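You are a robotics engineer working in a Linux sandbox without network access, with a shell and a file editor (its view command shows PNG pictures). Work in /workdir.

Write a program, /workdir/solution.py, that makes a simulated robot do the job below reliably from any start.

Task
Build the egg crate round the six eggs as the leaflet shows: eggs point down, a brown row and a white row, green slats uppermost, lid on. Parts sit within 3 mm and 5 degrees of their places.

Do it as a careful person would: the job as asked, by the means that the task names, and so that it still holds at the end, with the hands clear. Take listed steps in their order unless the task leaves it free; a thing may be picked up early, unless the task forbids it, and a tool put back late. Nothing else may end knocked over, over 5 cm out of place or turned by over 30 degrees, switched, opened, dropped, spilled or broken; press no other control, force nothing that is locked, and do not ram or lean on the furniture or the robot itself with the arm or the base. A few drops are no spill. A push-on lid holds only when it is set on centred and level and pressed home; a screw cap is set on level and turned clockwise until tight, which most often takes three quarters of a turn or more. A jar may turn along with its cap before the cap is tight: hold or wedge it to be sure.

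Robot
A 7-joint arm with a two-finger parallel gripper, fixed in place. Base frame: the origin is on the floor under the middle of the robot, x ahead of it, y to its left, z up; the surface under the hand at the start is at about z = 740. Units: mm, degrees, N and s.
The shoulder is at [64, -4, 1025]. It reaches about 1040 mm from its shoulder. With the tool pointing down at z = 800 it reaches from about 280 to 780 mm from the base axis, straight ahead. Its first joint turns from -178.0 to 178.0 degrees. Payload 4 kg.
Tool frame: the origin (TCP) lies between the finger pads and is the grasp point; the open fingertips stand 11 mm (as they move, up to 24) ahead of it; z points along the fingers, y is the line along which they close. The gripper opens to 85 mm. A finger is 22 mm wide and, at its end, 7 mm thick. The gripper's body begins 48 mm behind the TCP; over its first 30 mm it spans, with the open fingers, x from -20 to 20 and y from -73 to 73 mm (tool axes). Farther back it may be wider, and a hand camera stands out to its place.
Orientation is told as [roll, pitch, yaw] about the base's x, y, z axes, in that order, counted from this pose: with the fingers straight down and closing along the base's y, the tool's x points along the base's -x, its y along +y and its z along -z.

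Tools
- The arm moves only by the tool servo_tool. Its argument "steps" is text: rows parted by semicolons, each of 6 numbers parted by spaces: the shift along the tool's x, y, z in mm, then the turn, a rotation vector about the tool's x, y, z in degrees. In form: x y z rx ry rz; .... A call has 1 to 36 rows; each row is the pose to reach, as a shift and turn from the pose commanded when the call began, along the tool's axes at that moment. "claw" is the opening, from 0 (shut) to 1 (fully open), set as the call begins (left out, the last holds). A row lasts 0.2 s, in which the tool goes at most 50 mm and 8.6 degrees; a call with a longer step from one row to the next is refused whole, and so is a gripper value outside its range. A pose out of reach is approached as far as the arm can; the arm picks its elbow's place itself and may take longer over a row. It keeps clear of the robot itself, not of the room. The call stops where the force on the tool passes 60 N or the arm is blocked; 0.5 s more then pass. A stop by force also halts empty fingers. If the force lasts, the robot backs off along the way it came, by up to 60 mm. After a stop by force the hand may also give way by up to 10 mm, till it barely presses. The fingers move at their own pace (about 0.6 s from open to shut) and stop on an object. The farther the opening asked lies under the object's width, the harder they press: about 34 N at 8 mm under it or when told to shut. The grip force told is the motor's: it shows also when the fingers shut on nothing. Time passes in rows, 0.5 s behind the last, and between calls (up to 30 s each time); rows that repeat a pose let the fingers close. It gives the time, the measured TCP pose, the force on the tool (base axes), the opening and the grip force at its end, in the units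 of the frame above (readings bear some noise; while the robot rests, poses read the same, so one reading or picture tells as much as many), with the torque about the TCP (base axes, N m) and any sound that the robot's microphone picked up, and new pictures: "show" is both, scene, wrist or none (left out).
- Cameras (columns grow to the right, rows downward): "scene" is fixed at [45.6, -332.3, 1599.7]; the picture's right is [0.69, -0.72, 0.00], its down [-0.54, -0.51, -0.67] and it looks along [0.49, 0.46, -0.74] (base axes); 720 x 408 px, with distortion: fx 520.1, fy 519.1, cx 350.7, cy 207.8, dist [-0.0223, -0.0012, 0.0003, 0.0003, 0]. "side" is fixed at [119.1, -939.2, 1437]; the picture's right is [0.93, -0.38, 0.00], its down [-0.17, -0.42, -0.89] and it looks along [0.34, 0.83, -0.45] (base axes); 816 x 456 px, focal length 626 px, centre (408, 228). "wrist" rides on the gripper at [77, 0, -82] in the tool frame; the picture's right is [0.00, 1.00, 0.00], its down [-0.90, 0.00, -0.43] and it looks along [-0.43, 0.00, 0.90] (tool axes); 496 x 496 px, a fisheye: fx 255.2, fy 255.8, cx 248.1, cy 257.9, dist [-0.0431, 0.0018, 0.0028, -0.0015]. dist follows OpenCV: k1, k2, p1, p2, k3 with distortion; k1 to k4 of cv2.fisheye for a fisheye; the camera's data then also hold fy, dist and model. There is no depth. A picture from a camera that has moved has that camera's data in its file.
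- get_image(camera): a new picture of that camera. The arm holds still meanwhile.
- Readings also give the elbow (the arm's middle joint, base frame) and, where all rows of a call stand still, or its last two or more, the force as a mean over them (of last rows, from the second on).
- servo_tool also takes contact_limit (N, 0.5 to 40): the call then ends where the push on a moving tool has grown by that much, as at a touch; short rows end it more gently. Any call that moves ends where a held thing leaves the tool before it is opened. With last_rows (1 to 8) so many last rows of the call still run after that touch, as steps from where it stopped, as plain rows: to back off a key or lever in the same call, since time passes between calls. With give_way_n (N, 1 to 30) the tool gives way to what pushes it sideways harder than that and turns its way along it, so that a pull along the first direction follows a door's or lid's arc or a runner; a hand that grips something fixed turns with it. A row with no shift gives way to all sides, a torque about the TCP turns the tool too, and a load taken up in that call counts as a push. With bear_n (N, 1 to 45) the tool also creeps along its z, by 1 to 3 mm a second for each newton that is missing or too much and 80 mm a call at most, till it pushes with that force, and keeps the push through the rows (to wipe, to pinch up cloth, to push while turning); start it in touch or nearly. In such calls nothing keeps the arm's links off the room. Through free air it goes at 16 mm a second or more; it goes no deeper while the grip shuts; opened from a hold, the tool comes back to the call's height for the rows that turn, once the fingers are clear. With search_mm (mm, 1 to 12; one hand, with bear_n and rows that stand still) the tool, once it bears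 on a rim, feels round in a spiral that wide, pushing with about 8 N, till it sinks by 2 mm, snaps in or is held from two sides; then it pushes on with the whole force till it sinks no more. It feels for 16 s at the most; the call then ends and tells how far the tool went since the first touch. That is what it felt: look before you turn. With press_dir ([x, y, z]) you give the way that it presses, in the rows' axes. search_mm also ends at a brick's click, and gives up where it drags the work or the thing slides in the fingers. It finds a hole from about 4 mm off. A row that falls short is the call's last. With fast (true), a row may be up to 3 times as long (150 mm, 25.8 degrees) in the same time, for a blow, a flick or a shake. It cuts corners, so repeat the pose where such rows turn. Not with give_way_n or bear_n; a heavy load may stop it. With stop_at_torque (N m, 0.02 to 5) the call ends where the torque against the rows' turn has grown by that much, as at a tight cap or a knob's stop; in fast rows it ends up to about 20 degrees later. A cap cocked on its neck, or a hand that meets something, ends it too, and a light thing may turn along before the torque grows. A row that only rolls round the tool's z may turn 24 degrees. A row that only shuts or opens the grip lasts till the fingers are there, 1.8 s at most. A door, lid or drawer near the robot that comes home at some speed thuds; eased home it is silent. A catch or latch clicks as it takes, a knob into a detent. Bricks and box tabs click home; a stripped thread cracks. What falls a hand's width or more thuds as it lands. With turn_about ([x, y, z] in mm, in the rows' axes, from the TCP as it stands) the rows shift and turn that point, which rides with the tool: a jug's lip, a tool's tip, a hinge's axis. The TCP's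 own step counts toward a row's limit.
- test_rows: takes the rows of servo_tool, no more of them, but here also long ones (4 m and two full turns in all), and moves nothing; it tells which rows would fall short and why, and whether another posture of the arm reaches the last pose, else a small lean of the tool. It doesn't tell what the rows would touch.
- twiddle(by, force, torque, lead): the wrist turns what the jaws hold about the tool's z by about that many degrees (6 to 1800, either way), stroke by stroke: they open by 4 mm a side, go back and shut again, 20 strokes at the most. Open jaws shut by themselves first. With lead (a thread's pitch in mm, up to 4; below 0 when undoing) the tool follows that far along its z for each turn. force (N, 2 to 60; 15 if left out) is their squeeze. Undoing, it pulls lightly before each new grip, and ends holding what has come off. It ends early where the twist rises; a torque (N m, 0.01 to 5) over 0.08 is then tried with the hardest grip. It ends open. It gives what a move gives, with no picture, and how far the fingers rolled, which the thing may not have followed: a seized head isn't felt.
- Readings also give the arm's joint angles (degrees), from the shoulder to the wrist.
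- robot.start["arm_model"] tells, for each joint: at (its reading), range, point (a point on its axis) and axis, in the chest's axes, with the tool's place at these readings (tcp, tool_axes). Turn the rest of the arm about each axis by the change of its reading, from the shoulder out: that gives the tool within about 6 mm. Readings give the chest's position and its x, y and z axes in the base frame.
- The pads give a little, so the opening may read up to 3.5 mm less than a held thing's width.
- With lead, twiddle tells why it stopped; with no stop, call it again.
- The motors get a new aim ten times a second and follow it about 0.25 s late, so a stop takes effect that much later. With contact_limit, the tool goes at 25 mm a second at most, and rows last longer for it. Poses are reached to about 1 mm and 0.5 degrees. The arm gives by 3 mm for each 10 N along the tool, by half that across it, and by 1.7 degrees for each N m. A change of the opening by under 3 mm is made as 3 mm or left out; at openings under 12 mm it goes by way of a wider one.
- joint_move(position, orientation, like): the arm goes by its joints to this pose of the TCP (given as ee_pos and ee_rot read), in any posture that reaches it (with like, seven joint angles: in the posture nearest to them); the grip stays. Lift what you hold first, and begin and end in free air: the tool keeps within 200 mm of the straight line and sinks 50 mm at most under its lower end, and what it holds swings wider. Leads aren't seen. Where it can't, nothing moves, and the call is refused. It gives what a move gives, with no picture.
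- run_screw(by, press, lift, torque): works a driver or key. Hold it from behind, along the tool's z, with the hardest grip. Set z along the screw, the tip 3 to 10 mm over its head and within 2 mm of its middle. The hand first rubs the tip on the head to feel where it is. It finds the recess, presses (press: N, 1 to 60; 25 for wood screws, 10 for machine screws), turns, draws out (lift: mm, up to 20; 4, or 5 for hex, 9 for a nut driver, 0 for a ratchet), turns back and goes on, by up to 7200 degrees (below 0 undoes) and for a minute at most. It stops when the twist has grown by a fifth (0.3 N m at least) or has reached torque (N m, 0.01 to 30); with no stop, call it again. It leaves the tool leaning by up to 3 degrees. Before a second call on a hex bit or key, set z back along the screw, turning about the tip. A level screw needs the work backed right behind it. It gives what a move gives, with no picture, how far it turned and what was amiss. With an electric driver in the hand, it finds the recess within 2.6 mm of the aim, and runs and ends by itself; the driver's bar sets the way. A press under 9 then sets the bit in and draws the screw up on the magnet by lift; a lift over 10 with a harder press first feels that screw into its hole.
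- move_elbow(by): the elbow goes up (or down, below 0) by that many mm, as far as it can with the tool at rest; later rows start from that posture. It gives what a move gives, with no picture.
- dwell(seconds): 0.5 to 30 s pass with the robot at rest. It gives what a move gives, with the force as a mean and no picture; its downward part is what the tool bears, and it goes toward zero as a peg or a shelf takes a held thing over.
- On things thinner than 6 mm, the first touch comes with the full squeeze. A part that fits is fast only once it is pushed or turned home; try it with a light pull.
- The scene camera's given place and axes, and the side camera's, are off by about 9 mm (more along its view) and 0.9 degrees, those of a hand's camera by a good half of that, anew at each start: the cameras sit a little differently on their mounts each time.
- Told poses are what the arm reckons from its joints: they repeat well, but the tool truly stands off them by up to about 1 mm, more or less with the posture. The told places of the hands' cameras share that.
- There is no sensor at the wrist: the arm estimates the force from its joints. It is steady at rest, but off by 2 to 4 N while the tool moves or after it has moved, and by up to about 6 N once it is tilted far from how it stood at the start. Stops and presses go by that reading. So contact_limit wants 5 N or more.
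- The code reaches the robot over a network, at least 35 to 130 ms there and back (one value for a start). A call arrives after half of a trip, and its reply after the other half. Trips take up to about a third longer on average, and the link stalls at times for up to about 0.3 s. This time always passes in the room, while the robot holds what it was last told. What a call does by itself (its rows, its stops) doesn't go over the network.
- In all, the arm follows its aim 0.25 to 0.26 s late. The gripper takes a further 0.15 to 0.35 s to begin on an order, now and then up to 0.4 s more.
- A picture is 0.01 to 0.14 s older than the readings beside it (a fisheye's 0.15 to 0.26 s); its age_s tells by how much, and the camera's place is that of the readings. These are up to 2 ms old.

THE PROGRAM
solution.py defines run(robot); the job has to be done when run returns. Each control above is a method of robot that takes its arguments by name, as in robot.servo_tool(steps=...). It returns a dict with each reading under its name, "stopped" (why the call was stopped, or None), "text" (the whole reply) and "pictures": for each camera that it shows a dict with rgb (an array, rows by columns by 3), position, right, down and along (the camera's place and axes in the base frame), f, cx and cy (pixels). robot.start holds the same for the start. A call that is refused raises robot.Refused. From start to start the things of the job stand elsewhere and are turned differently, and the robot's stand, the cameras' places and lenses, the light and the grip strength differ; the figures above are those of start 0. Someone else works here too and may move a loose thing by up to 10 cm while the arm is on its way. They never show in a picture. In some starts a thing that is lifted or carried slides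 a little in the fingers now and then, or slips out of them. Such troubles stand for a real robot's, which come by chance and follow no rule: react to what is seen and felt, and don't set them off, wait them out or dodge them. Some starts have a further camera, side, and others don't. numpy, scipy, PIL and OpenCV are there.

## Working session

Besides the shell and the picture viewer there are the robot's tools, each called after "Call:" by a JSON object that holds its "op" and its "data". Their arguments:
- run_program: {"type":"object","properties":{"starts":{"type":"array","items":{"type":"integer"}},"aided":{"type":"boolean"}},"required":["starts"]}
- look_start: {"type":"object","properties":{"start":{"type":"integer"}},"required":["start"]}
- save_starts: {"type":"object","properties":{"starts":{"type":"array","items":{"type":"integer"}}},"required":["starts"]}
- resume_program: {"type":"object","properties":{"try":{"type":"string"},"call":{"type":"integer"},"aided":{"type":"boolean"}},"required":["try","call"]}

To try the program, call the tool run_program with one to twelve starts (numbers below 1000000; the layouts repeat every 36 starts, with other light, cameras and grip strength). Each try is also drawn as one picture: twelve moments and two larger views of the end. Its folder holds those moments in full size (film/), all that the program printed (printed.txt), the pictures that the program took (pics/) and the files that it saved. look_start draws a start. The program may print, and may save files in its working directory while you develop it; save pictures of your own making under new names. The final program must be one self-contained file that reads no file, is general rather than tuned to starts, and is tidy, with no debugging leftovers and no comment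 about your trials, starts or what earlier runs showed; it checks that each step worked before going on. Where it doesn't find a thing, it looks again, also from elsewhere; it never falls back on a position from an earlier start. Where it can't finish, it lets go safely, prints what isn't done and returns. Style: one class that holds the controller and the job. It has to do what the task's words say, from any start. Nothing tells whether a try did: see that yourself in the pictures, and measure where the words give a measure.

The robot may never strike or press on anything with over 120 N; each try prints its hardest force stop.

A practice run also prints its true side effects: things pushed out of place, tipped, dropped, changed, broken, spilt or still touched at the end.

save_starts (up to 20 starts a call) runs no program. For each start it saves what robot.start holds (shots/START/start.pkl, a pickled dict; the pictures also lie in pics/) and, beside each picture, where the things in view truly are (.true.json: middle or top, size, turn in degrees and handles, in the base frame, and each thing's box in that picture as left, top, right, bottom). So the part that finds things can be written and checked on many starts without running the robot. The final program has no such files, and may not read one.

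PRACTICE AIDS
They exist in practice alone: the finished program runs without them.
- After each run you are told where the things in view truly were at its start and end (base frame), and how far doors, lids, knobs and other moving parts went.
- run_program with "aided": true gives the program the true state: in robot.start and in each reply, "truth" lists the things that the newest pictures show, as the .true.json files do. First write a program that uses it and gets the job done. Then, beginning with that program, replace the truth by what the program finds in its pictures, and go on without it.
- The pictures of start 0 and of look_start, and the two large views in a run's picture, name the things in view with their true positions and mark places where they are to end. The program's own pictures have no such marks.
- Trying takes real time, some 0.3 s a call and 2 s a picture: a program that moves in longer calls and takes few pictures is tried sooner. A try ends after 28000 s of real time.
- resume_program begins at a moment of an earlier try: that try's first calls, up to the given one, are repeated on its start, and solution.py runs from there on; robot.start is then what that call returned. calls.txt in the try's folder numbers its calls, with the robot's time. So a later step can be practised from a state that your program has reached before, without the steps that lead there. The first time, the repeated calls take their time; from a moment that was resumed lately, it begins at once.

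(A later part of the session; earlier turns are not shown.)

View /workdir/v/m.png

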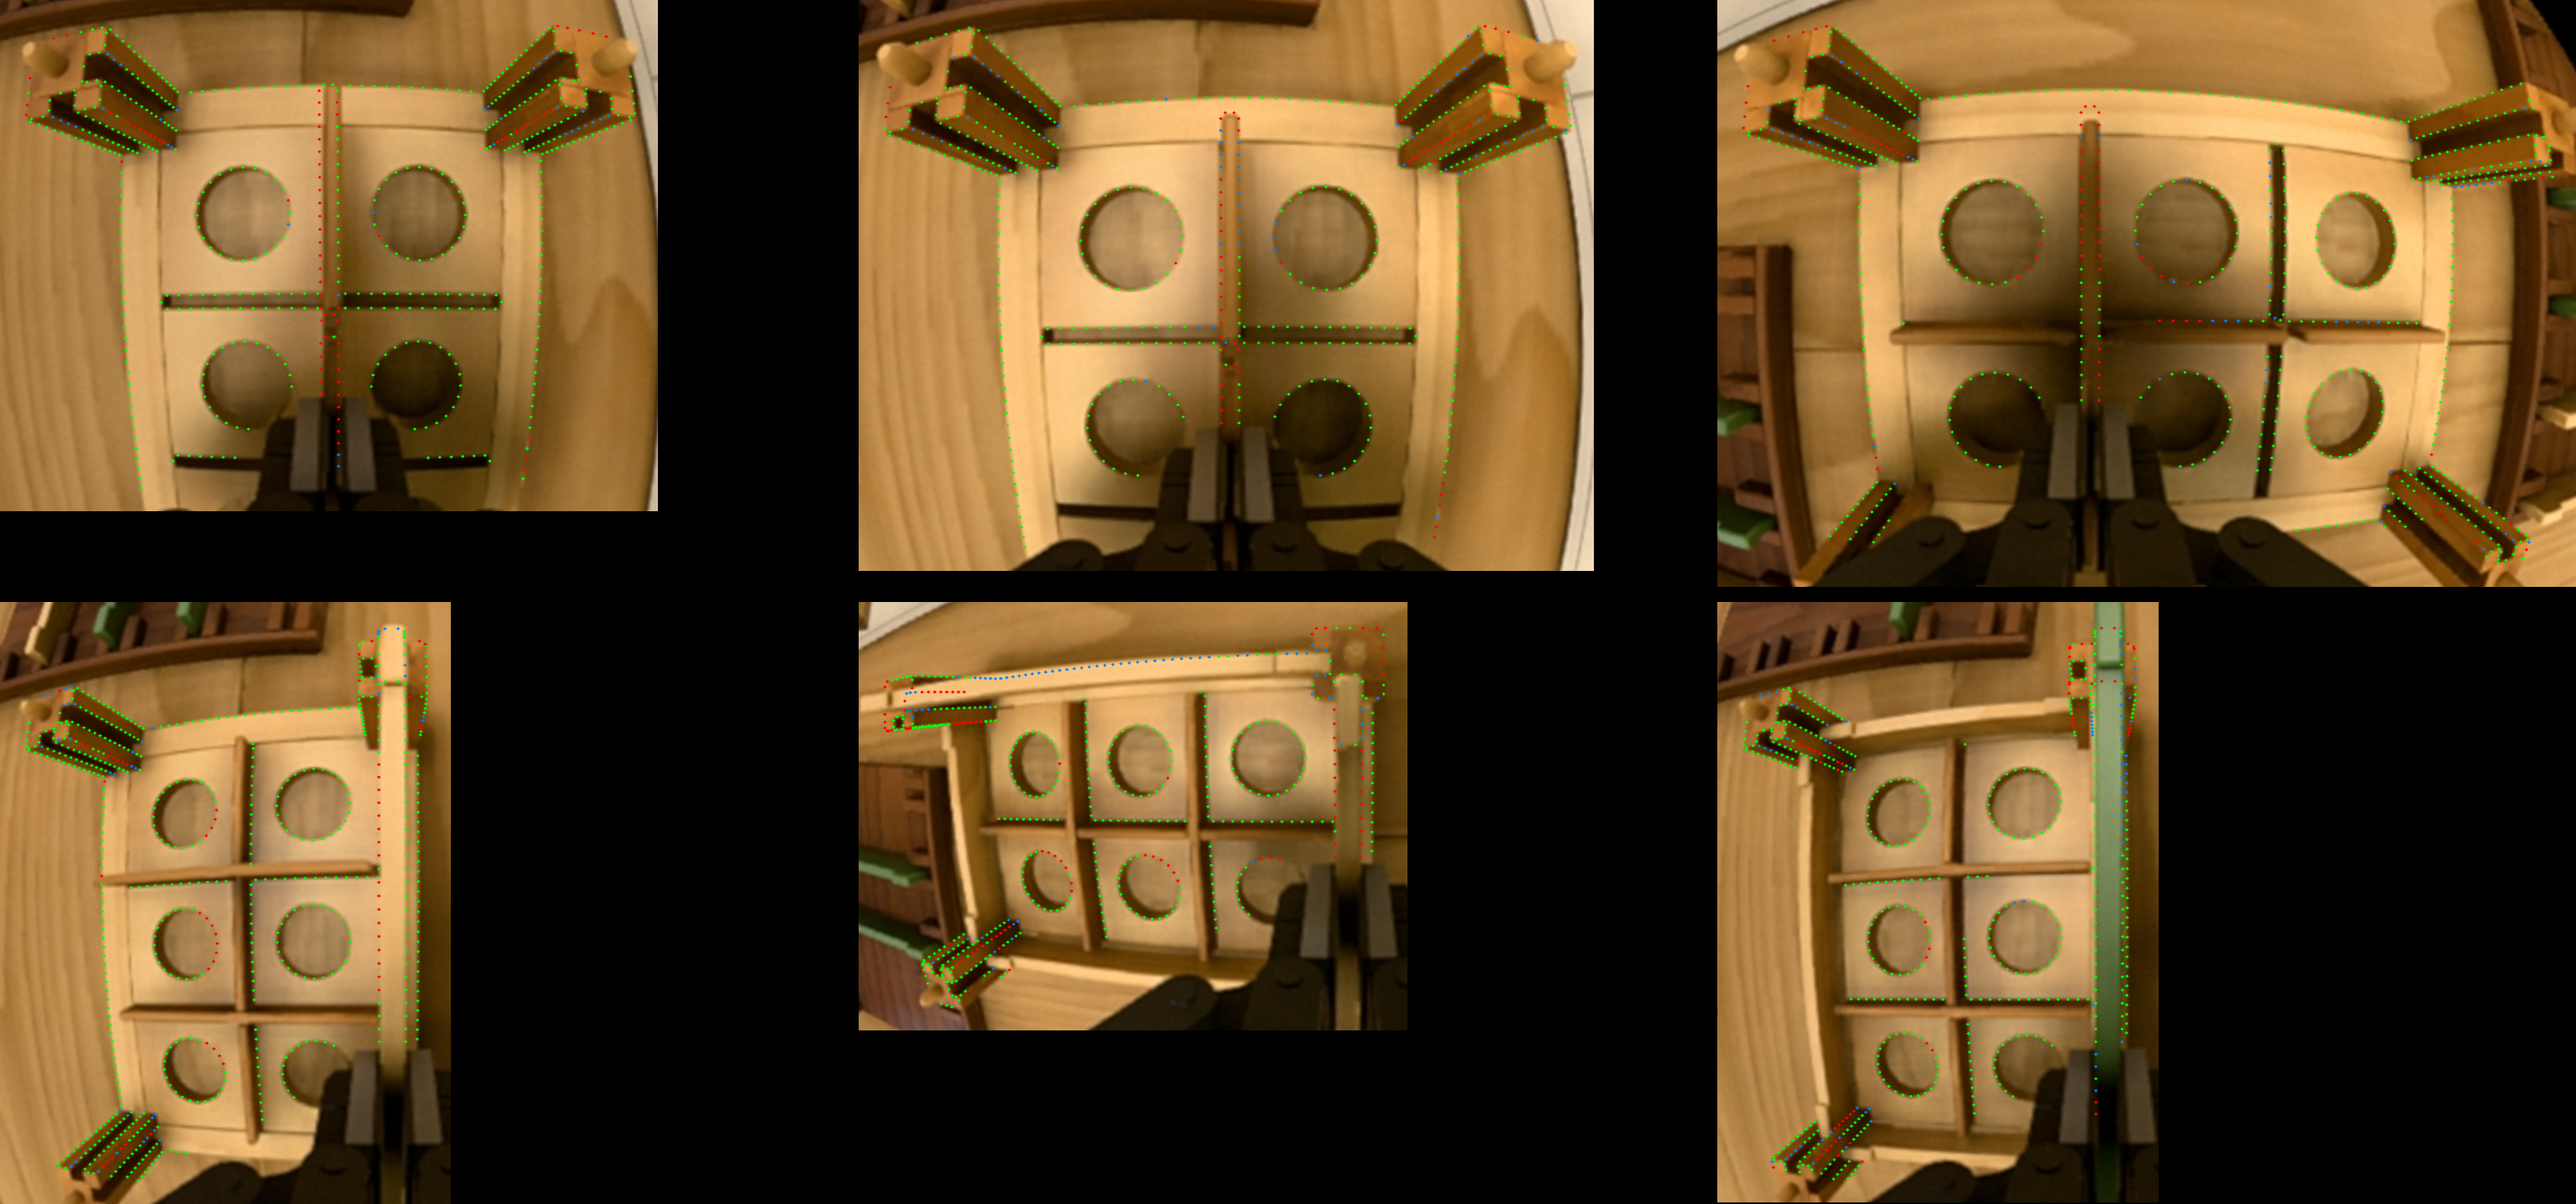

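```bash
cd /workdir && cat src/a_core.py
```

```text
"""Builds the egg crate: dividers, eggs, plain slats, green slats, lid.

Everything is found with the hand camera, by fitting the edges of box models
to its pictures. Lengths are in mm, angles in degrees, poses are 4 x 4 matrices.
"""
from functools import lru_cache
from itertools import product
from types import SimpleNamespace as Record

import cv2
import numpy as np
from scipy.optimize import least_squares
from scipy.spatial.transform import Rotation

# ---------------------------------------------------------------- poses


def shift(x=0.0, y=0.0, z=0.0):
    pose = np.eye(4)
    pose[:3, 3] = x, y, z
    return pose


def turn(x=0.0, y=0.0, z=0.0):
    """The pose of a rotation vector."""
    pose = np.eye(4)
    pose[:3, :3] = cv2.Rodrigues(np.radians([float(x), float(y), float(z)]))[0]
    return pose


def step_pose(six):
    return shift(*six[:3]) @ turn(*six[3:])


def step_between(a, b):
    """The shift and rotation vector, in a's axes, that lead from a to b."""
    d = inv(a) @ b
    return np.r_[d[:3, 3], Rotation.from_matrix(d[:3, :3]).as_rotvec(degrees=True)]


def inv(pose):
    out = np.eye(4)
    out[:3, :3] = pose[:3, :3].T
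    out[:3, 3] = -pose[:3, :3].T @ pose[:3, 3]
    return out


def carry(pose, points):
    return np.asarray(points, float) @ pose[:3, :3].T + pose[:3, 3]


def heading(pose):
    return np.degrees(np.arctan2(pose[1, 0], pose[0, 0]))


def wrap(angle, period=360.0):
    return (angle + period / 2) % period - period / 2


def norm(vectors):
    return np.linalg.norm(vectors, axis=-1)


# ---------------------------------------------------------------- models

# How the top of a box looks against what lies beside it; BLANK has no edges.
BLANK, ANY, LIGHT, DARK, GREEN, SHELL = range(6)


def mirrored(rows, axes=(0, 1)):
    """Boxes (x0, x1, y0, y1, z0, z1, tone) together with their mirror images."""
    rows = [list(row) for row in rows]
    for axis in axes:
        i = 2 * axis
        rows += [r[:i] + [-r[i + 1], -r[i]] + r[i + 2:] for r in rows if r[i] != -r[i + 1]]
    return rows


def make_model(rows, rings=(), spacing=4.0):
    """Points on the outer edges of a set of boxes and on rings (x, y, z, radius, tone).

    Each point has its tangent, the level direction away from the face that it
    bounds (out) and that face's tone.
    """
    rows = np.array(rows, float).reshape(-1, 7)
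    low, high = rows[:, 0:6:2], rows[:, 1:6:2]
    axes = np.eye(3)
    found = []
    for lo, hi, tone in zip(low, high, rows[:, 6]):
        for a, s, t in product(range(3), (-1, 1), (-1, 1)):
            b, c = ((1, 2), (0, 2), (0, 1))[a]
            length = hi[a] - lo[a]
            if tone == BLANK or length < 3:
                continue
            n = max(2, round(length / spacing))
            p = np.tile(lo, (n, 1))
            p[:, a] += length * (np.arange(n) + 0.5) / n
            p[:, b], p[:, c] = (lo, hi)[s > 0][b], (lo, hi)[t > 0][c]
            for i, j in ((1, 1), (1, -1), (-1, 1)):
                probe = (p + 0.2 * (i * s * axes[b] + j * t * axes[c]))[:, None]
                p = p[~((probe > low - 0.01) & (probe < high + 0.01)).all(2).any(1)]
            top = c == 2 and t > 0
            found += [np.r_[q, axes[a], s * axes[b], t * axes[c], tone if top else ANY, top] for q in p]
    for x, y, z, radius, tone in rings:
        n = max(10, round(2 * np.pi * radius / spacing))
        for angle in 2 * np.pi * np.arange(n) / n:
            r = np.array([np.cos(angle), np.sin(angle), 0])
            found.append(np.r_[[x, y, z] + radius * r, -r[1], r[0], 0, -r, axes[2], tone, True])
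    found = np.array(found).reshape(-1, 14)
    return Record(low=low, high=high, points=found[:, 0:3], tangent=found[:, 3:6], out=found[:, 6:9],
                  up=found[:, 9:12], tone=found[:, 12].astype(int), top=found[:, 13] > 0)


def some_edges(model, keep):
    return Record(**{k: v if k in ('low', 'high') else v[keep] for k, v in vars(model).items()})


def hidden(points, eye, solids):
    """Which points are hidden from the eye by the solids, given as (model, pose)."""
    out = np.zeros(len(points), bool)
    for model, pose in solids:
        back = inv(pose)
        start = carry(back, points)[:, None]
        ray = carry(back, eye) - start + 1e-9
        a, b = (model.low - start) / ray, (model.high - start) / ray
        enter, leave = np.minimum(a, b).max(2), np.maximum(a, b).min(2)
        out |= ((enter < leave) & (leave > 0) & (enter < 1)).any(1)
    return out


# ---------------------------------------------------------------- pictures


def project(view, points):
    """Pixels of points given in the fisheye camera's axes."""
    r = np.hypot(points[..., 0], points[..., 1]) + 1e-9
    t = np.arctan2(r, points[..., 2])
    k, s = view.dist, t * t
    bent = t * (1 + s * (k[0] + s * (k[1] + s * (k[2] + s * k[3]))))
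    return points[..., :2] * (bent / r)[..., None] * view.focal + view.centre


def sample(image, pixels):
    return cv2.remap(image, pixels.astype(np.float32), None, cv2.INTER_LINEAR)


def in_picture(view, pixels, margin=6):
    height, width = view.image.shape[:2]
    return norm(pixels - [width / 2, height / 2]) < min(height, width) / 2 - margin


def contrast(change, mean, tone):
    """The strength of an edge, from the colour change toward a face of this tone and the mean colour."""
    level = mean.mean(-1) + 15
    light = change.mean(-1) / level
    share = change / (mean + 15)
    green = share[..., 1] - share[..., 0]
    either = np.sqrt(light ** 2 + green ** 2)
    if tone == GREEN:
        return np.maximum(1.5 * green, 0.5 * either * (light > 0))
    if tone == SHELL:
        return np.sqrt((0.5 * light) ** 2 + (3 * green) ** 2 + (share[..., 2] - share[..., 1]) ** 2)
    return either if tone == ANY else either * ((light > 0) == (tone == LIGHT))


def edge_tracks(view, model, in_camera, solids, reach):
    """For the model's visible edge points, the edge strength along a short track across the edge."""
    points = carry(in_camera, model.points)
    pixels = project(view, points)
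    along = project(view, carry(in_camera, model.points + 0.1 * model.tangent)) - pixels
    scale = norm(along)
    along /= scale[:, None] + 1e-9
    across = along[:, ::-1] * [1, -1]
    outward = project(view, carry(in_camera, model.points + 0.1 * model.out)) - pixels
    across *= np.where((across * outward).sum(1) > 0, -1, 1)[:, None]
    lifted = carry(in_camera, model.points + 0.15 * (model.out + model.up))
    keep = in_picture(view, pixels, reach + 3) & (scale > 0.03 * view.focal[0] / norm(points))
    keep[keep] = ~hidden(lifted[keep], np.zeros(3), [(model, in_camera)] + solids)
    index = np.flatnonzero(keep)
    offsets = np.arange(-reach - 1, reach + 1.1, 0.5)
    strength = np.zeros((len(index), len(offsets) - 2))
    if len(index):
        track = pixels[index, None] + offsets[:, None] * across[index, None]
        colour = sum(sample(view.image, track + s * along[index, None]) for s in (-1, 0, 1)) / 3
        change, mean = colour[:, 2:] - colour[:, :-2], (colour[:, 2:] + colour[:, :-2]) / 2
        mean = (mean + mean.mean(1, keepdims=True)) / 2
        for tone in set(model.tone[index]):
            rows = model.tone[index] == tone
            strength[rows] = contrast(change[rows], mean[rows], tone)
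    return Record(view=view, index=index, points=model.points[index], pixels=pixels[index],
                  across=across[index], offsets=offsets[1:-1], strength=strength)


def best_edges(tracks, spread):
    """For each track the offset of the likeliest edge, and how much it is to be trusted."""
    s = tracks.strength
    mid, left, right = s[:, 1:-1], s[:, :-2], s[:, 2:]
    offsets = tracks.offsets[1:-1]
    peak = (mid >= left) & (mid > right)
    merit = peak * np.tanh(mid / 0.25) * np.exp(-0.5 * (offsets / spread) ** 2)
    rows, best = np.arange(len(s)), merit.argmax(1)
    a, b, c = left[rows, best], mid[rows, best], right[rows, best]
    offset = offsets[best] + 0.25 * (a - c) / np.minimum(a - 2 * b + c, -1e-9) * peak[rows, best]
    return offset, np.clip((b - 0.025) / 0.08, 0, 1) * peak[rows, best]


def fit(scene, looseness, spreads=(3, 2, 1.5, 1, 1)):
    """Fits numbers so that model edges lie on picture edges.

    scene(numbers) lists (view, model, pose in the camera, solids in the camera);
    looseness says how far each number may be expected to lie from zero. Returns
    the numbers, their standard errors and, for each entry of the scene, the
    share of its visible edge points that found an edge and their count.
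    """
    looseness = np.array(looseness, float)
    numbers = np.zeros(len(looseness))
    for spread in spreads:
        tracks = [edge_tracks(*entry, reach=int(2 * spread + 1)) for entry in scene(numbers)]
        edges = [best_edges(t, spread) for t in tracks]
        target, trust = (np.concatenate(column) for column in zip(*edges))

        def offsets(x):
            return np.concatenate([((project(t.view, carry(entry[2], t.points)) - t.pixels) * t.across).sum(1)
                                   for t, entry in zip(tracks, scene(x))])

        slope = np.array([offsets(numbers + 0.01 * e) / 0.01 for e in np.eye(len(numbers))]).T
        change = np.zeros(len(numbers))
        for scale in (1.0, 0.6, 0.4, 0.4):
            weight = trust / (1 + ((target - slope @ change) / (scale * spread)) ** 2) ** 2
            normal = (slope.T * weight) @ slope + np.diag(looseness ** -2)
            change = np.linalg.solve(normal, (slope.T * weight) @ target - numbers / looseness ** 2)
        numbers = numbers + change
    hits = np.split(trust * (np.abs(target - slope @ change) < 0.8), np.cumsum([len(t.index) for t in tracks])[:-1])
    return Record(numbers=numbers, errors=np.sqrt(np.diag(np.linalg.inv(normal))),
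                  shares=[h.sum() / max(len(h), 1) for h in hits], counts=[len(h) for h in hits])


def search(shots, model, guess, span, yaws, cell):
    """Slides and turns a level model over the table; returns its best pose and that pose's score.

    shots lists (view, camera pose, solids that hide the table in it). The
    pictures are laid flat at each height at which the model has top edges.
    """
    model = some_edges(model, model.top)
    half = int(span / cell) + 1
    margin = int(norm(model.points[:, :2]).max() / cell) + 2
    line = np.arange(-half - margin, half + margin + 1) * cell
    grid = np.stack(np.meshgrid(guess[0, 3] + line, guess[1, 3] + line, [0.0], indexing='ij'), -1)[:, :, 0]
    layers, maps = {}, {}

    def layer(height):
        if height not in layers:
            layers[height] = []
            points = grid + [0, 0, guess[2, 3] + height]
            for view, camera, solids in shots:
                local = carry(inv(camera), points)
                pixels = project(view, local)
                flat = cv2.GaussianBlur(sample(view.image, pixels), (0, 0), 0.6)
                coarse = points[::4, ::4]
                free = ~hidden(coarse.reshape(-1, 3), camera[:3, 3], solids).reshape(coarse.shape[:2])
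                free = np.kron(free, np.ones((4, 4), bool))[:len(line), :len(line)]
                weight = (in_picture(view, pixels) & free) * (norm(local) / 300) ** -4
                layers[height].append((flat, np.gradient(flat, axis=(0, 1)), weight.astype(np.float32)))
        return layers[height]

    def evidence(height, sector, tone):
        if (height, sector, tone) not in maps:
            angle = sector * np.pi / 8
            total, weights = 0, 1e-6
            for flat, (dx, dy), weight in layer(height):
                change = -np.float32(np.cos(angle)) * dx - np.float32(np.sin(angle)) * dy
                sideways = np.float32(np.sin(angle)) * dx - np.float32(np.cos(angle)) * dy
                strength = contrast(change, flat, tone) - 0.7 * contrast(sideways, flat, ANY)
                total = total + weight * np.tanh(np.maximum(strength, 0) / 0.12)
                weights = weights + weight
            mean = (total / weights).astype(np.float32)
            maps[height, sector, tone] = mean - cv2.blur(mean, (15, 15))
        return maps[height, sector, tone]

    best = (-np.inf, guess)
    size = 2 * half + 1
    for yaw in yaws:
        spin = turn(z=heading(guess) + yaw)
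        cells = np.rint(carry(spin, model.points)[:, :2] / cell).astype(int) + margin
        out = carry(spin, model.out)
        sectors = np.rint(np.arctan2(out[:, 1], out[:, 0]) * 8 / np.pi).astype(int) % 16
        score = np.zeros((size, size), np.float32)
        for (i, j), height, sector, tone in zip(cells, model.points[:, 2], sectors, model.tone):
            score += evidence(height, sector, tone)[i:i + size, j:j + size]
        i, j = np.unravel_index(score.argmax(), score.shape)
        if score[i, j] / len(cells) > best[0]:
            place = guess[:3, 3] + [(i - half) * cell, (j - half) * cell, 0]
            best = (score[i, j] / len(cells), shift(*place) @ spin)
    return best[1], best[0]
```

```bash
cd /workdir && cat src/b_models.py && cat src/z_dev.py && cat build.sh
```

```text
# ---------------------------------------------------------------- the kit
# Each thing's origin lies in the middle of its underside, x along its length.

TABLE = 740.0
SEAT, FLOOR, DIVIDER_TOP, POST_TOP, PEG_TOP = 8.0, 18.0, 36.0, 79.7, 93.0
CELLS = [(x, y) for x in (-56, 0, 56) for y in (-28, 28)]
PEGS = [(x, y) for x in (-90.5, 90.5) for y in (-62.5, 62.5)]
RACK_PITCH = 44.0
EGG_RADIUS, EGG_WAIST, EGG_HEIGHT = 21.5, 33.0, 56.5

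FRAME = make_model(mirrored([
    (-98, 98, -70, 70, 0, SEAT, ANY),
    (-98, 98, 56, 70, SEAT, FLOOR, LIGHT), (84, 98, -56, 56, SEAT, FLOOR, LIGHT),
    (-25.7, 25.7, 2.3, 56, SEAT, FLOOR, LIGHT), (30.3, 84, 2.3, 56, SEAT, FLOOR, LIGHT),
    (83, 98, 55, 70, FLOOR, POST_TOP, ANY), (78, 83, 63.5, 70, FLOOR, POST_TOP, ANY),
    (91.5, 98, 50, 55, FLOOR, POST_TOP, ANY), (78, 84.5, 50, 55, FLOOR, POST_TOP, ANY),
    (78, 83, 55, 56.5, FLOOR, POST_TOP, ANY), (87.5, 93.5, 59.5, 65.5, POST_TOP, PEG_TOP, BLANK),
]), [(x, y, FLOOR, 15, LIGHT) for x, y in CELLS])

LID = make_model([(-102, 102, -74, 74, 0, 8, ANY), (-45, 45, -8, 8, 8, 26, GREEN)],
                 [(x, y, 8, 3.2, LIGHT) for x, y in PEGS])

EGG_BULK = make_model([(-22, 22, -15, 15, 12, 50, BLANK), (-15, 15, -22, 22, 12, 50, BLANK),
                       (-14, 14, -14, 14, 0, 57, BLANK)])


def slat_boxes(length, tone):
    ear = length / 2 - 15
    return mirrored([(-ear, ear, -3, 3, 4, 26, tone), (ear, length / 2, -3, 3, 0, 30, tone)])


LONG_DIVIDER = mirrored([(-83, 83, -2, 2, 0, 14, LIGHT), (-25.5, 25.5, -2, 2, 14, 28, LIGHT),
                         (30.5, 83, -2, 2, 14, 28, LIGHT)])
CROSS_DIVIDER = mirrored([(-55, 55, -2, 2, 14, 28, LIGHT), (2.5, 55, -2, 2, 0, 14, LIGHT)])


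def rack_boxes(length, slots):
    """A rack; its origin lies under the first slot, and the others follow along y."""
    rail, end = length / 2 + 4, RACK_PITCH * (slots - 1) + 14
    return mirrored([(-rail, rail, -14, end, 0, SEAT, DARK), (rail, rail + 5, -14, end, 0, 20, DARK)], (0,))


def egg_outline(eye):
    """The outline of an upright egg, seen from an eye given in the egg's axes."""
    a = np.radians(np.linspace(-80, 80, 65))
    r = EGG_RADIUS * np.cos(a)
    z = EGG_WAIST + np.sin(a) * np.where(a > 0, EGG_HEIGHT - EGG_WAIST, EGG_WAIST)
    around = np.radians(np.arange(0, 360, 6))[:, None]
    radial = np.stack([np.cos(around), np.sin(around), 0 * around], -1)
    points = r[:, None] * radial + z[:, None] * [0, 0, 1]
    normals = np.gradient(z)[:, None] * radial - np.gradient(r)[:, None] * [0, 0, 1]
    normals /= norm(normals)[..., None]
    grazing = np.abs((normals * (eye - points)).sum(-1)).argmin(1)
    points, normals = (v[np.arange(len(around)), grazing] for v in (points, normals))
    tangent = np.cross(normals, eye - points)
    none = np.zeros((0, 3))
    return Record(low=none, high=none, points=points, tangent=tangent / norm(tangent)[:, None], out=normals,
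                  up=0 * normals, tone=np.full(len(points), SHELL), top=np.ones(len(points), bool))


# ---------------------------------------------------------------- the robot

DOWN = np.diag([-1.0, 1.0, -1.0, 1.0])
SHOULDER = np.array([60.0, 0.0, 1025.0])
WRIST_TO_TCP = 309.0
FULL_OPENING = 85.0


def tip_length(opening):
    """How far the fingertips stand ahead of the TCP."""
    return np.sqrt(57.15 ** 2 - (opening / 2 - 5.2) ** 2) - 33.15


@lru_cache(None)
def hand_model(opening):
    """The fingers, the gripper's body and the camera, in the tool's axes."""
    w, tip = opening / 2, tip_length(opening)
    return make_model(mirrored([
        (-11.5, 11.5, w, w + 8, tip - 40, tip + 0.5, ANY), (-14.5, 14.5, w, w + 15, tip - 50, tip - 9, ANY),
        (-20, 20, 0, w + 30, -50, tip - 42, ANY), (-20, 20, 0, 64 + w / 4, -80, -36, ANY),
        (-40, 40, -45, 45, -160, -80, ANY), (40, 100, -25, 25, -160, -100, ANY)], (1,)), spacing=8)


def stretch(tool):
    """The distance from the shoulder to the wrist, with the tool at this pose."""
    return norm(carry(tool, [0, 0, -WRIST_TO_TCP]) - SHOULDER)


def tool_yaw(tool):
    return np.degrees(np.arctan2(-tool[0, 1], tool[1, 1]))


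def bearing(tool):
    x, y, _ = carry(tool, [0, 0, -WRIST_TO_TCP]) - SHOULDER
    return np.degrees(np.arctan2(y, x))


def grip_pose(along, height, lean, opening):
    """The tool in a thing's axes, with its fingertips at this place; it leans toward the thing's +x."""
    return shift(along, 0, height) @ DOWN @ turn(y=lean) @ shift(z=-tip_length(opening))




import pickle as _pk, os as _os
np.set_printoptions(suppress=True, linewidth=200, precision=2)
_log = open('dbg.txt', 'w'); _n = [0, 0]
def dbg(*a, level=1):
    print(*[round(x, 2) if isinstance(x, (float, np.floating)) else x for x in a], file=_log, flush=True)
def dbg_view(job, view, picture):
    _n[0] += 1; view.n = _n[0]; view.rgb = picture['rgb']
def dbg_fit(job, thing, view, model, pose, solids, r):
    _n[1] += 1
    dbg('  fit', _n[1], 'view', view.n, thing.name, r.numbers, 'share %.2f/%d' % (r.shares[0], r.counts[0]), 'se', r.errors)
    v = Record(**{k: x for k, x in vars(view).items() if k != 'image'})
    _pk.dump((thing.name, v, model, pose, [(Record(low=m.low, high=m.high), p) for m, p in solids], job.mount), open('fit%04d.pkl' % _n[1], 'wb'))
cd /workdir; cat src/a_core.py src/b_models.py src/c_job.py src/z_dev.py $1 > solution.py; python3 -m pyflakes solution.py 2>/dev/null; python3 -c "import ast;ast.parse(open('solution.py').read())"
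```

```bash
cd /workdir && cat src/c_job.py
```

```text
class EggCrate:
    """The controller and the job."""

    def __init__(self, robot):
        self.robot = robot
        self.reply = robot.start
        self.aim = self.tool()
        self.told_mount = inv(self.aim) @ self.told_camera(robot.start['pictures']['wrist'])
        self.mount = self.told_mount
        self.table = TABLE
        self.things = []
        self.held = None
        self.frame = self.add('frame', FRAME)

    # ------------------------------------------------------------ moving

    def tool(self):
        """The measured pose of the tool."""
        pose = shift(*self.reply['ee_pos'])
        pose[:3, :3] = Rotation.from_euler('xyz', self.reply['ee_rot'], degrees=True).as_matrix()
        return pose @ DOWN

    def send(self, poses, **options):
        """Runs through the poses, one row each. Returns why it stopped early, or None."""
        while poses:
            rows = []
            for pose in poses[:36]:
                rows.append(np.round(step_between(self.aim, pose), 1))
                if norm(rows[-1][3:]) > 150:
                    break
            poses = poses[len(rows):]
            steps = '; '.join(' '.join(f'{value:.1f}' for value in row) for row in rows)
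            self.reply = self.robot.servo_tool(steps=steps, **options)
            self.aim = self.aim @ step_pose(rows[-1])
            if self.reply['stopped']:
                dbg('STOPPED', self.reply['stopped'], self.reply['ee_pos'], self.reply['ft_force'])
                self.aim = self.tool()
                return self.reply['stopped']
        return None

    def leg(self, start, goal, roll, pace):
        """Poses along a straight line, easing in and out; roll is the last joint's angle at the start."""
        swing = wrap(tool_yaw(goal) - tool_yaw(start))
        end_roll = roll + swing - (bearing(goal) - bearing(start))
        if abs(end_roll) > 180:
            swing, end_roll = swing - 360 * np.sign(end_roll), wrap(end_roll)
        facing = shift(*-start[:3, 3]) @ start
        tilt = step_between(turn(z=swing) @ facing, goal)[3:]
        way = goal[:3, 3] - start[:3, 3]
        count = int(np.ceil(np.pi / 2 * max(norm(way) / pace, np.hypot(swing, norm(tilt)) / 7.5, 0.1)))
        shares = (1 - np.cos(np.pi * np.arange(1, count + 1) / count)) / 2
        return [shift(*start[:3, 3] + s * way) @ turn(z=s * swing) @ facing @ turn(*s * tilt)
                for s in shares], end_roll

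    def move(self, *goals, pace=45.0, **options):
        """Goes through the goals in free air.

        The arm ignores changes of under a millimetre, so it comes to the last
        goal by a row that is just long enough to be followed exactly.
        """
        last = goals[-1]
        way = ([self.aim] + list(goals))[-2][:3, 3] - last[:3, 3]
        way = way / norm(way) if norm(way) > LAST_ROW else np.array([0, 0, 1.0])
        poses, roll = [self.aim], self.reply['joint angles'][6]
        for goal in list(goals[:-1]) + [shift(*way * LAST_ROW) @ last]:
            more, roll = self.leg(poses[-1], goal, roll, pace)
            poses += more
        stop = self.send(poses[1:] + [last, last], **options)
        dbg('move', last[:3, 3], round(tool_yaw(last)), 'err', step_between(last, self.tool()), 'st %.0f' % stretch(last), 't', self.reply['time_s'], level=2)
        if not stop and norm(self.tool()[:3, 3] - last[:3, 3]) > 4:
            self.aim = self.tool()
            return 'the arm fell short'
        return stop

    def travel(self, goal, **options):
        """Goes up, across above everything, and down to the goal."""
        def lifted(pose):
            return shift(z=max(self.table + TRAVEL_HEIGHT - pose[2, 3], 0)) @ pose

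        goals = [pose for pose in (lifted(self.aim), lifted(goal)) if
                 min(norm(step_between(pose, end)) for end in (self.aim, goal)) > 3]
        return self.move(*goals, goal, **options)

    def creep(self, goal, **options):
        """Goes straight to the goal in short rows."""
        step = step_between(self.aim, goal)
        count = max(1, int(norm(step[:3]) / LAST_ROW), int(np.ceil(norm(step[3:]) / 3)))
        return self.send([self.aim @ step_pose(step * i / count) for i in range(1, count + 1)] + [goal], **options)

    def grip(self, opening):
        """Sets the fingers; returns their width."""
        self.send([self.aim], claw=opening / FULL_OPENING)
        return self.reply['grip_width']

    def held_back(self):
        """How far above its aim the tool is held by what it bears on."""
        return self.tool()[2, 3] - self.aim[2, 3]

    # ------------------------------------------------------------ seeing

    @staticmethod
    def told_camera(picture):
        pose = shift(*picture['position'])
        axes = np.array([picture['right'], picture['down'], picture['along']], float).T
        pose[:3, :3] = Rotation.from_matrix(axes).as_matrix()
        return pose

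    def look(self):
        """A picture from the hand camera, with the tool's pose."""
        picture = self.robot.get_image(camera='wrist')['pictures']['wrist']
        tool = self.told_camera(picture) @ inv(self.told_mount)
        tool[:3, 3] = self.reply['ee_pos']
        view = Record(image=cv2.GaussianBlur(picture['rgb'].astype(np.float32), (0, 0), 0.6), tool=tool,
                      hand=hand_model(round(self.reply['grip_width'])), dist=np.array(picture['dist']),
                      focal=np.array([picture['f'], picture['fy']]), centre=np.array([picture['cx'], picture['cy']]))
        dbg_view(self, view, picture)
        return view

    def viewpoint(self, target, distance, yaw, lean):
        """The tool pose from which the camera looks at a point from this far."""
        tool = turn(z=yaw) @ DOWN @ turn(y=lean)
        return shift(*(target - carry(tool @ self.mount, [0, 0, distance]))) @ tool

    def add(self, name, model, **facts):
        """A thing; its pose counts from its parent, which is the world, the hand or another thing."""
        thing = Record(name=name, model=model, pose=None, parent=None, **facts)
        self.things.append(thing)
        return thing

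    def where(self, thing, tool=None):
        if thing is self.held:
            return (self.aim if tool is None else tool) @ thing.pose
        return thing.pose if thing.parent is None else self.where(thing.parent) @ thing.pose

    def put(self, thing, pose, tool=None):
        """Notes where a thing is in the world."""
        thing.pose = thing.pose @ inv(self.where(thing, tool)) @ pose

    def solids(self, view, without):
        return [(view.hand, view.tool)] + [(t.model, self.where(t, view.tool)) for t in self.things
                                           if t.pose is not None and t is not without]

    def measure(self, thing, view, looseness, guess=None, pivot=(0, 0, 0), spreads=(3, 2, 1.5, 1, 1)):
        """Fits a thing to a view; returns its pose and how well it fits. Nothing is noted."""
        camera = inv(view.tool @ self.mount)
        start = (self.where(thing, view.tool) if guess is None else guess) @ shift(*pivot)
        back = inv(shift(*pivot))
        solids = [(model, camera @ pose) for model, pose in self.solids(view, thing)]
        model = egg_outline(inv(camera @ start @ back)[:3, 3]) if thing.model is EGG_BULK else thing.model
        result = fit(lambda x: [(view, model, camera @ start @ step_pose(x) @ back, solids)], looseness, spreads)
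        pose = start @ step_pose(result.numbers) @ back
        dbg_fit(self, thing, view, model, camera @ pose, solids, result)
        return Record(pose=pose, change=result.numbers, errors=result.errors, share=result.shares[0],
                      count=result.counts[0])

    def sweep(self, model, views, guess, span, swing, cell):
        """Searches the table round a guess for a level model."""
        shots = [(v, v.tool @ self.mount, [(v.hand, v.tool)]) for v in views]
        step = np.degrees(1.5 * cell / norm(model.points[:, :2]).max())
        count = int(swing / step)
        return search(shots, model, guess, span, step * np.arange(-count, count + 1), cell)

    def level(self, pose, height=0.0):
        """The pose, set level at this height over the table."""
        return shift(pose[0, 3], pose[1, 3], self.table + height) @ turn(z=heading(pose))

    # ------------------------------------------------------------ getting to know the table

    def overview(self):
        views = []
        for y in sorted((560, 230, -100), key=lambda y: abs(y - self.aim[1, 3] - 300)):
            self.travel(shift(476, y, self.table + 257) @ turn(z=-180) @ DOWN @ turn(y=20), claw=0)
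            views.append(self.look())
        return views

    def calibrate(self):
        """Finds where the camera really sits on the hand, from the frame as seen from several sides."""
        sights = []
        for yaw, lean in ((-180, 25), (-180, 0), (-100, 30), (-90, 0), (-15, 0), (-15, -20)):
            self.travel(self.viewpoint(carry(self.frame.pose, [0, 0, FLOOR]), 225, yaw, lean))
            view = self.look()
            guess, _ = self.sweep(FRAME, [view], self.frame.pose, 130, 30, 2.0)
            found = self.measure(self.frame, view, [8, 8, 15, 1.5, 1.5, 3], guess, spreads=(6, 4, 3, 2, 1.5, 1, 1))
            self.frame.pose = self.level(found.pose)
            sights.append((view.tool, inv(view.tool @ self.mount) @ found.pose))
        corners = np.array([(x, y, z) for x, y in PEGS for z in (FLOOR, 50)])

        def misses(x):
            frame = self.frame.pose @ shift(*x[6:9]) @ turn(z=x[9])
            return np.ravel([carry(tool @ self.mount @ step_pose(x[:6]) @ seen, corners) - carry(frame, corners)
                             for tool, seen in sights])

        result = least_squares(misses, np.zeros(10))
        x = result.x
        dbg('calib', x, 'rms', np.sqrt((result.fun.reshape(len(sights), -1) ** 2).mean(1)))
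        self.mount = self.mount @ step_pose(x[:6])
        self.frame.pose = self.frame.pose @ shift(*x[6:9]) @ turn(z=x[9])
        self.table = self.frame.pose[2, 3]

    def find_rack(self, name, length, dividers, views, y):
        rows = [slat_boxes(length, LIGHT)] * 2 + [slat_boxes(length, GREEN)] * 2 + dividers
        boxes = rack_boxes(length, len(rows))
        slots = [shift(0, RACK_PITCH * i, SEAT) for i in range(len(rows))]
        filled = make_model(boxes + [(*r[:2], r[2] + s[1, 3], r[3] + s[1, 3], r[4] + SEAT, r[5] + SEAT, r[6])
                                     for part, s in zip(rows, slots) for r in part], spacing=8)
        rack = self.add(name, make_model(boxes))
        rack.pose, score = self.sweep(filled, views, shift(520, y, self.table) @ turn(z=-90), 170, 30, 2.5)
        dbg(name, rack.pose[:3, 3], heading(rack.pose), score)
        parts = []
        for i, (boxes, slot) in enumerate(zip(rows, slots)):
            kind = ('plain slat', 'green slat', 'divider')[i // 2]
            part = self.add(f'{name.split()[0]} {kind}', make_model(boxes, spacing=3), length=2 * np.max(boxes),
                            thickness=4 if kind == 'divider' else 6, top=28 if kind == 'divider' else 26)
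            part.parent, part.pose = rack, slot
            parts.append(part)
        return parts

    def survey(self):
        views = self.overview()
        self.frame.pose, score = self.sweep(FRAME, views, shift(620, 240, self.table) @ turn(z=-90), 170, 45, 2.5)
        self.calibrate()
        self.long_parts = self.find_rack('long rack', 165, [LONG_DIVIDER], views, 470)
        self.short_parts = self.find_rack('short rack', 109, [CROSS_DIVIDER] * 2, views, 30)

    # ------------------------------------------------------------ flat parts

    def choose_grip(self, part, place, offsets):
        """The grip, and the sideways tilt for the pick, with which the arm reaches both ends of the way."""
        for roll, lean, along in product((0, 4, 8), (15, 20, 25), offsets):
            grip = grip_pose(along, part.top - 11, lean, part.thickness)
            pick = self.where(part) @ shift(z=4) @ turn(x=roll) @ shift(z=-4) @ grip
            if stretch(shift(z=45) @ pick) < 726 and stretch(shift(z=90) @ self.frame.pose @ place @ grip) < 720:
                return grip, roll
        raise RuntimeError('out of reach')

    def take(self, part, grip, roll):
        tilt = shift(z=4) @ turn(x=roll) @ shift(z=-4)
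        self.travel(self.where(part) @ tilt @ shift(z=40) @ grip, claw=18 / FULL_OPENING)
        found = self.measure(part, self.look(), [3, 3, 0.3, 0.3, 0.1, 2], spreads=(5, 3, 2, 1.5, 1, 1))
        self.put(part, self.level(found.pose, SEAT))
        seat = self.where(part) @ tilt
        self.move(seat @ shift(z=15) @ grip)
        self.creep(seat @ grip, contact_limit=8)
        width = self.grip(0)
        dbg('gripped', width, self.reply['grasp_force'], step_between(self.aim, self.tool()))
        part.parent, part.pose, self.held = None, inv(self.tool()) @ seat, part
        part.pose = inv(grip)
        self.move(seat @ shift(z=14) @ grip, shift(z=45) @ seat @ grip, pace=15)

    def sight(self, part):
        """Measures the frame and the held part in one picture."""
        view = self.look()
        found = self.measure(self.frame, view, [2, 2, 1, 0.1, 0.1, 1])
        self.frame.pose = found.pose
        pivot = inv(part.pose)[:3, 3]
        seen = self.measure(part, view, [2, 0.5, 1, 0.3, 0.5, 0.3], view.tool @ part.gripped, pivot)
        self.put(part, seen.pose, view.tool)
        dbg('aim-view', step_between(self.aim, view.tool), level=2)
        self.aim = view.tool

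    def insert(self, part, place, entry):
        """Brings the held part to its place; entry is the height over its place at which it first engages."""
        def tool_at(height):
            return self.frame.pose @ shift(z=height) @ place @ inv(part.pose)

        part.gripped = part.pose
        self.travel(tool_at(entry + 22))
        self.sight(part)
        for attempt in range(8):
            self.move(tool_at(entry + 5))
            self.sight(part)
            dbg('offset', step_between(self.frame.pose @ shift(z=entry + 5) @ place, self.where(part)))
            self.creep(tool_at(entry - 3))
            dbg('try', attempt, 'err', step_between(self.frame.pose @ shift(z=entry - 3) @ place, self.where(part, self.tool())), 'F', self.reply['ft_force'], self.reply['torque'])
            if self.held_back() < 0.9:
                break
        self.creep(tool_at(part.drop), contact_limit=6)
        dbg('down', step_between(self.frame.pose @ place, self.where(part, self.tool())), 'F', self.reply['ft_force'])
        self.grip(12)
        self.held, part.parent, part.pose = None, self.frame, place
        self.move(shift(z=45) @ self.aim, pace=15)
        view = self.look()
        self.frame.pose = self.measure(self.frame, view, [2, 2, 1, 0.1, 0.1, 1]).pose
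        self.measure(part, view, [1, 0.5, 3, 0.5, 2, 0.3])

    def fit_part(self, part, place, entry, offsets, drop=0.0):
        dbg('=====', part.name)
        part.drop = drop
        grip, roll = self.choose_grip(part, place, offsets)
        self.take(part, grip, roll)
        self.insert(part, place, entry)

    def build(self):
        self.survey()
        across = turn(z=-90)
        self.fit_part(self.long_parts[4], shift(z=SEAT), FLOOR - SEAT, (0, 10))
        for part, x in zip(self.short_parts[4:], (-28, 28)):
            self.fit_part(part, shift(x, 0, SEAT) @ across, FLOOR - SEAT, (24,))
        for row, (height, drop) in enumerate(((FLOOR, 5), (FLOOR + 30, 0))):
            for i, side in enumerate((1, -1)):
                self.fit_part(self.long_parts[2 * row + i], shift(0, 60 * side, height), POST_TOP - height, (28,), drop)
            for i, side in enumerate((-1, 1)):
                self.fit_part(self.short_parts[2 * row + i], shift(88 * side, 0, height) @ across, POST_TOP - height, (0,), drop)


LAST_ROW = 2.6
TRAVEL_HEIGHT = 150.0


def run(robot):
    EggCrate(robot).build()
```

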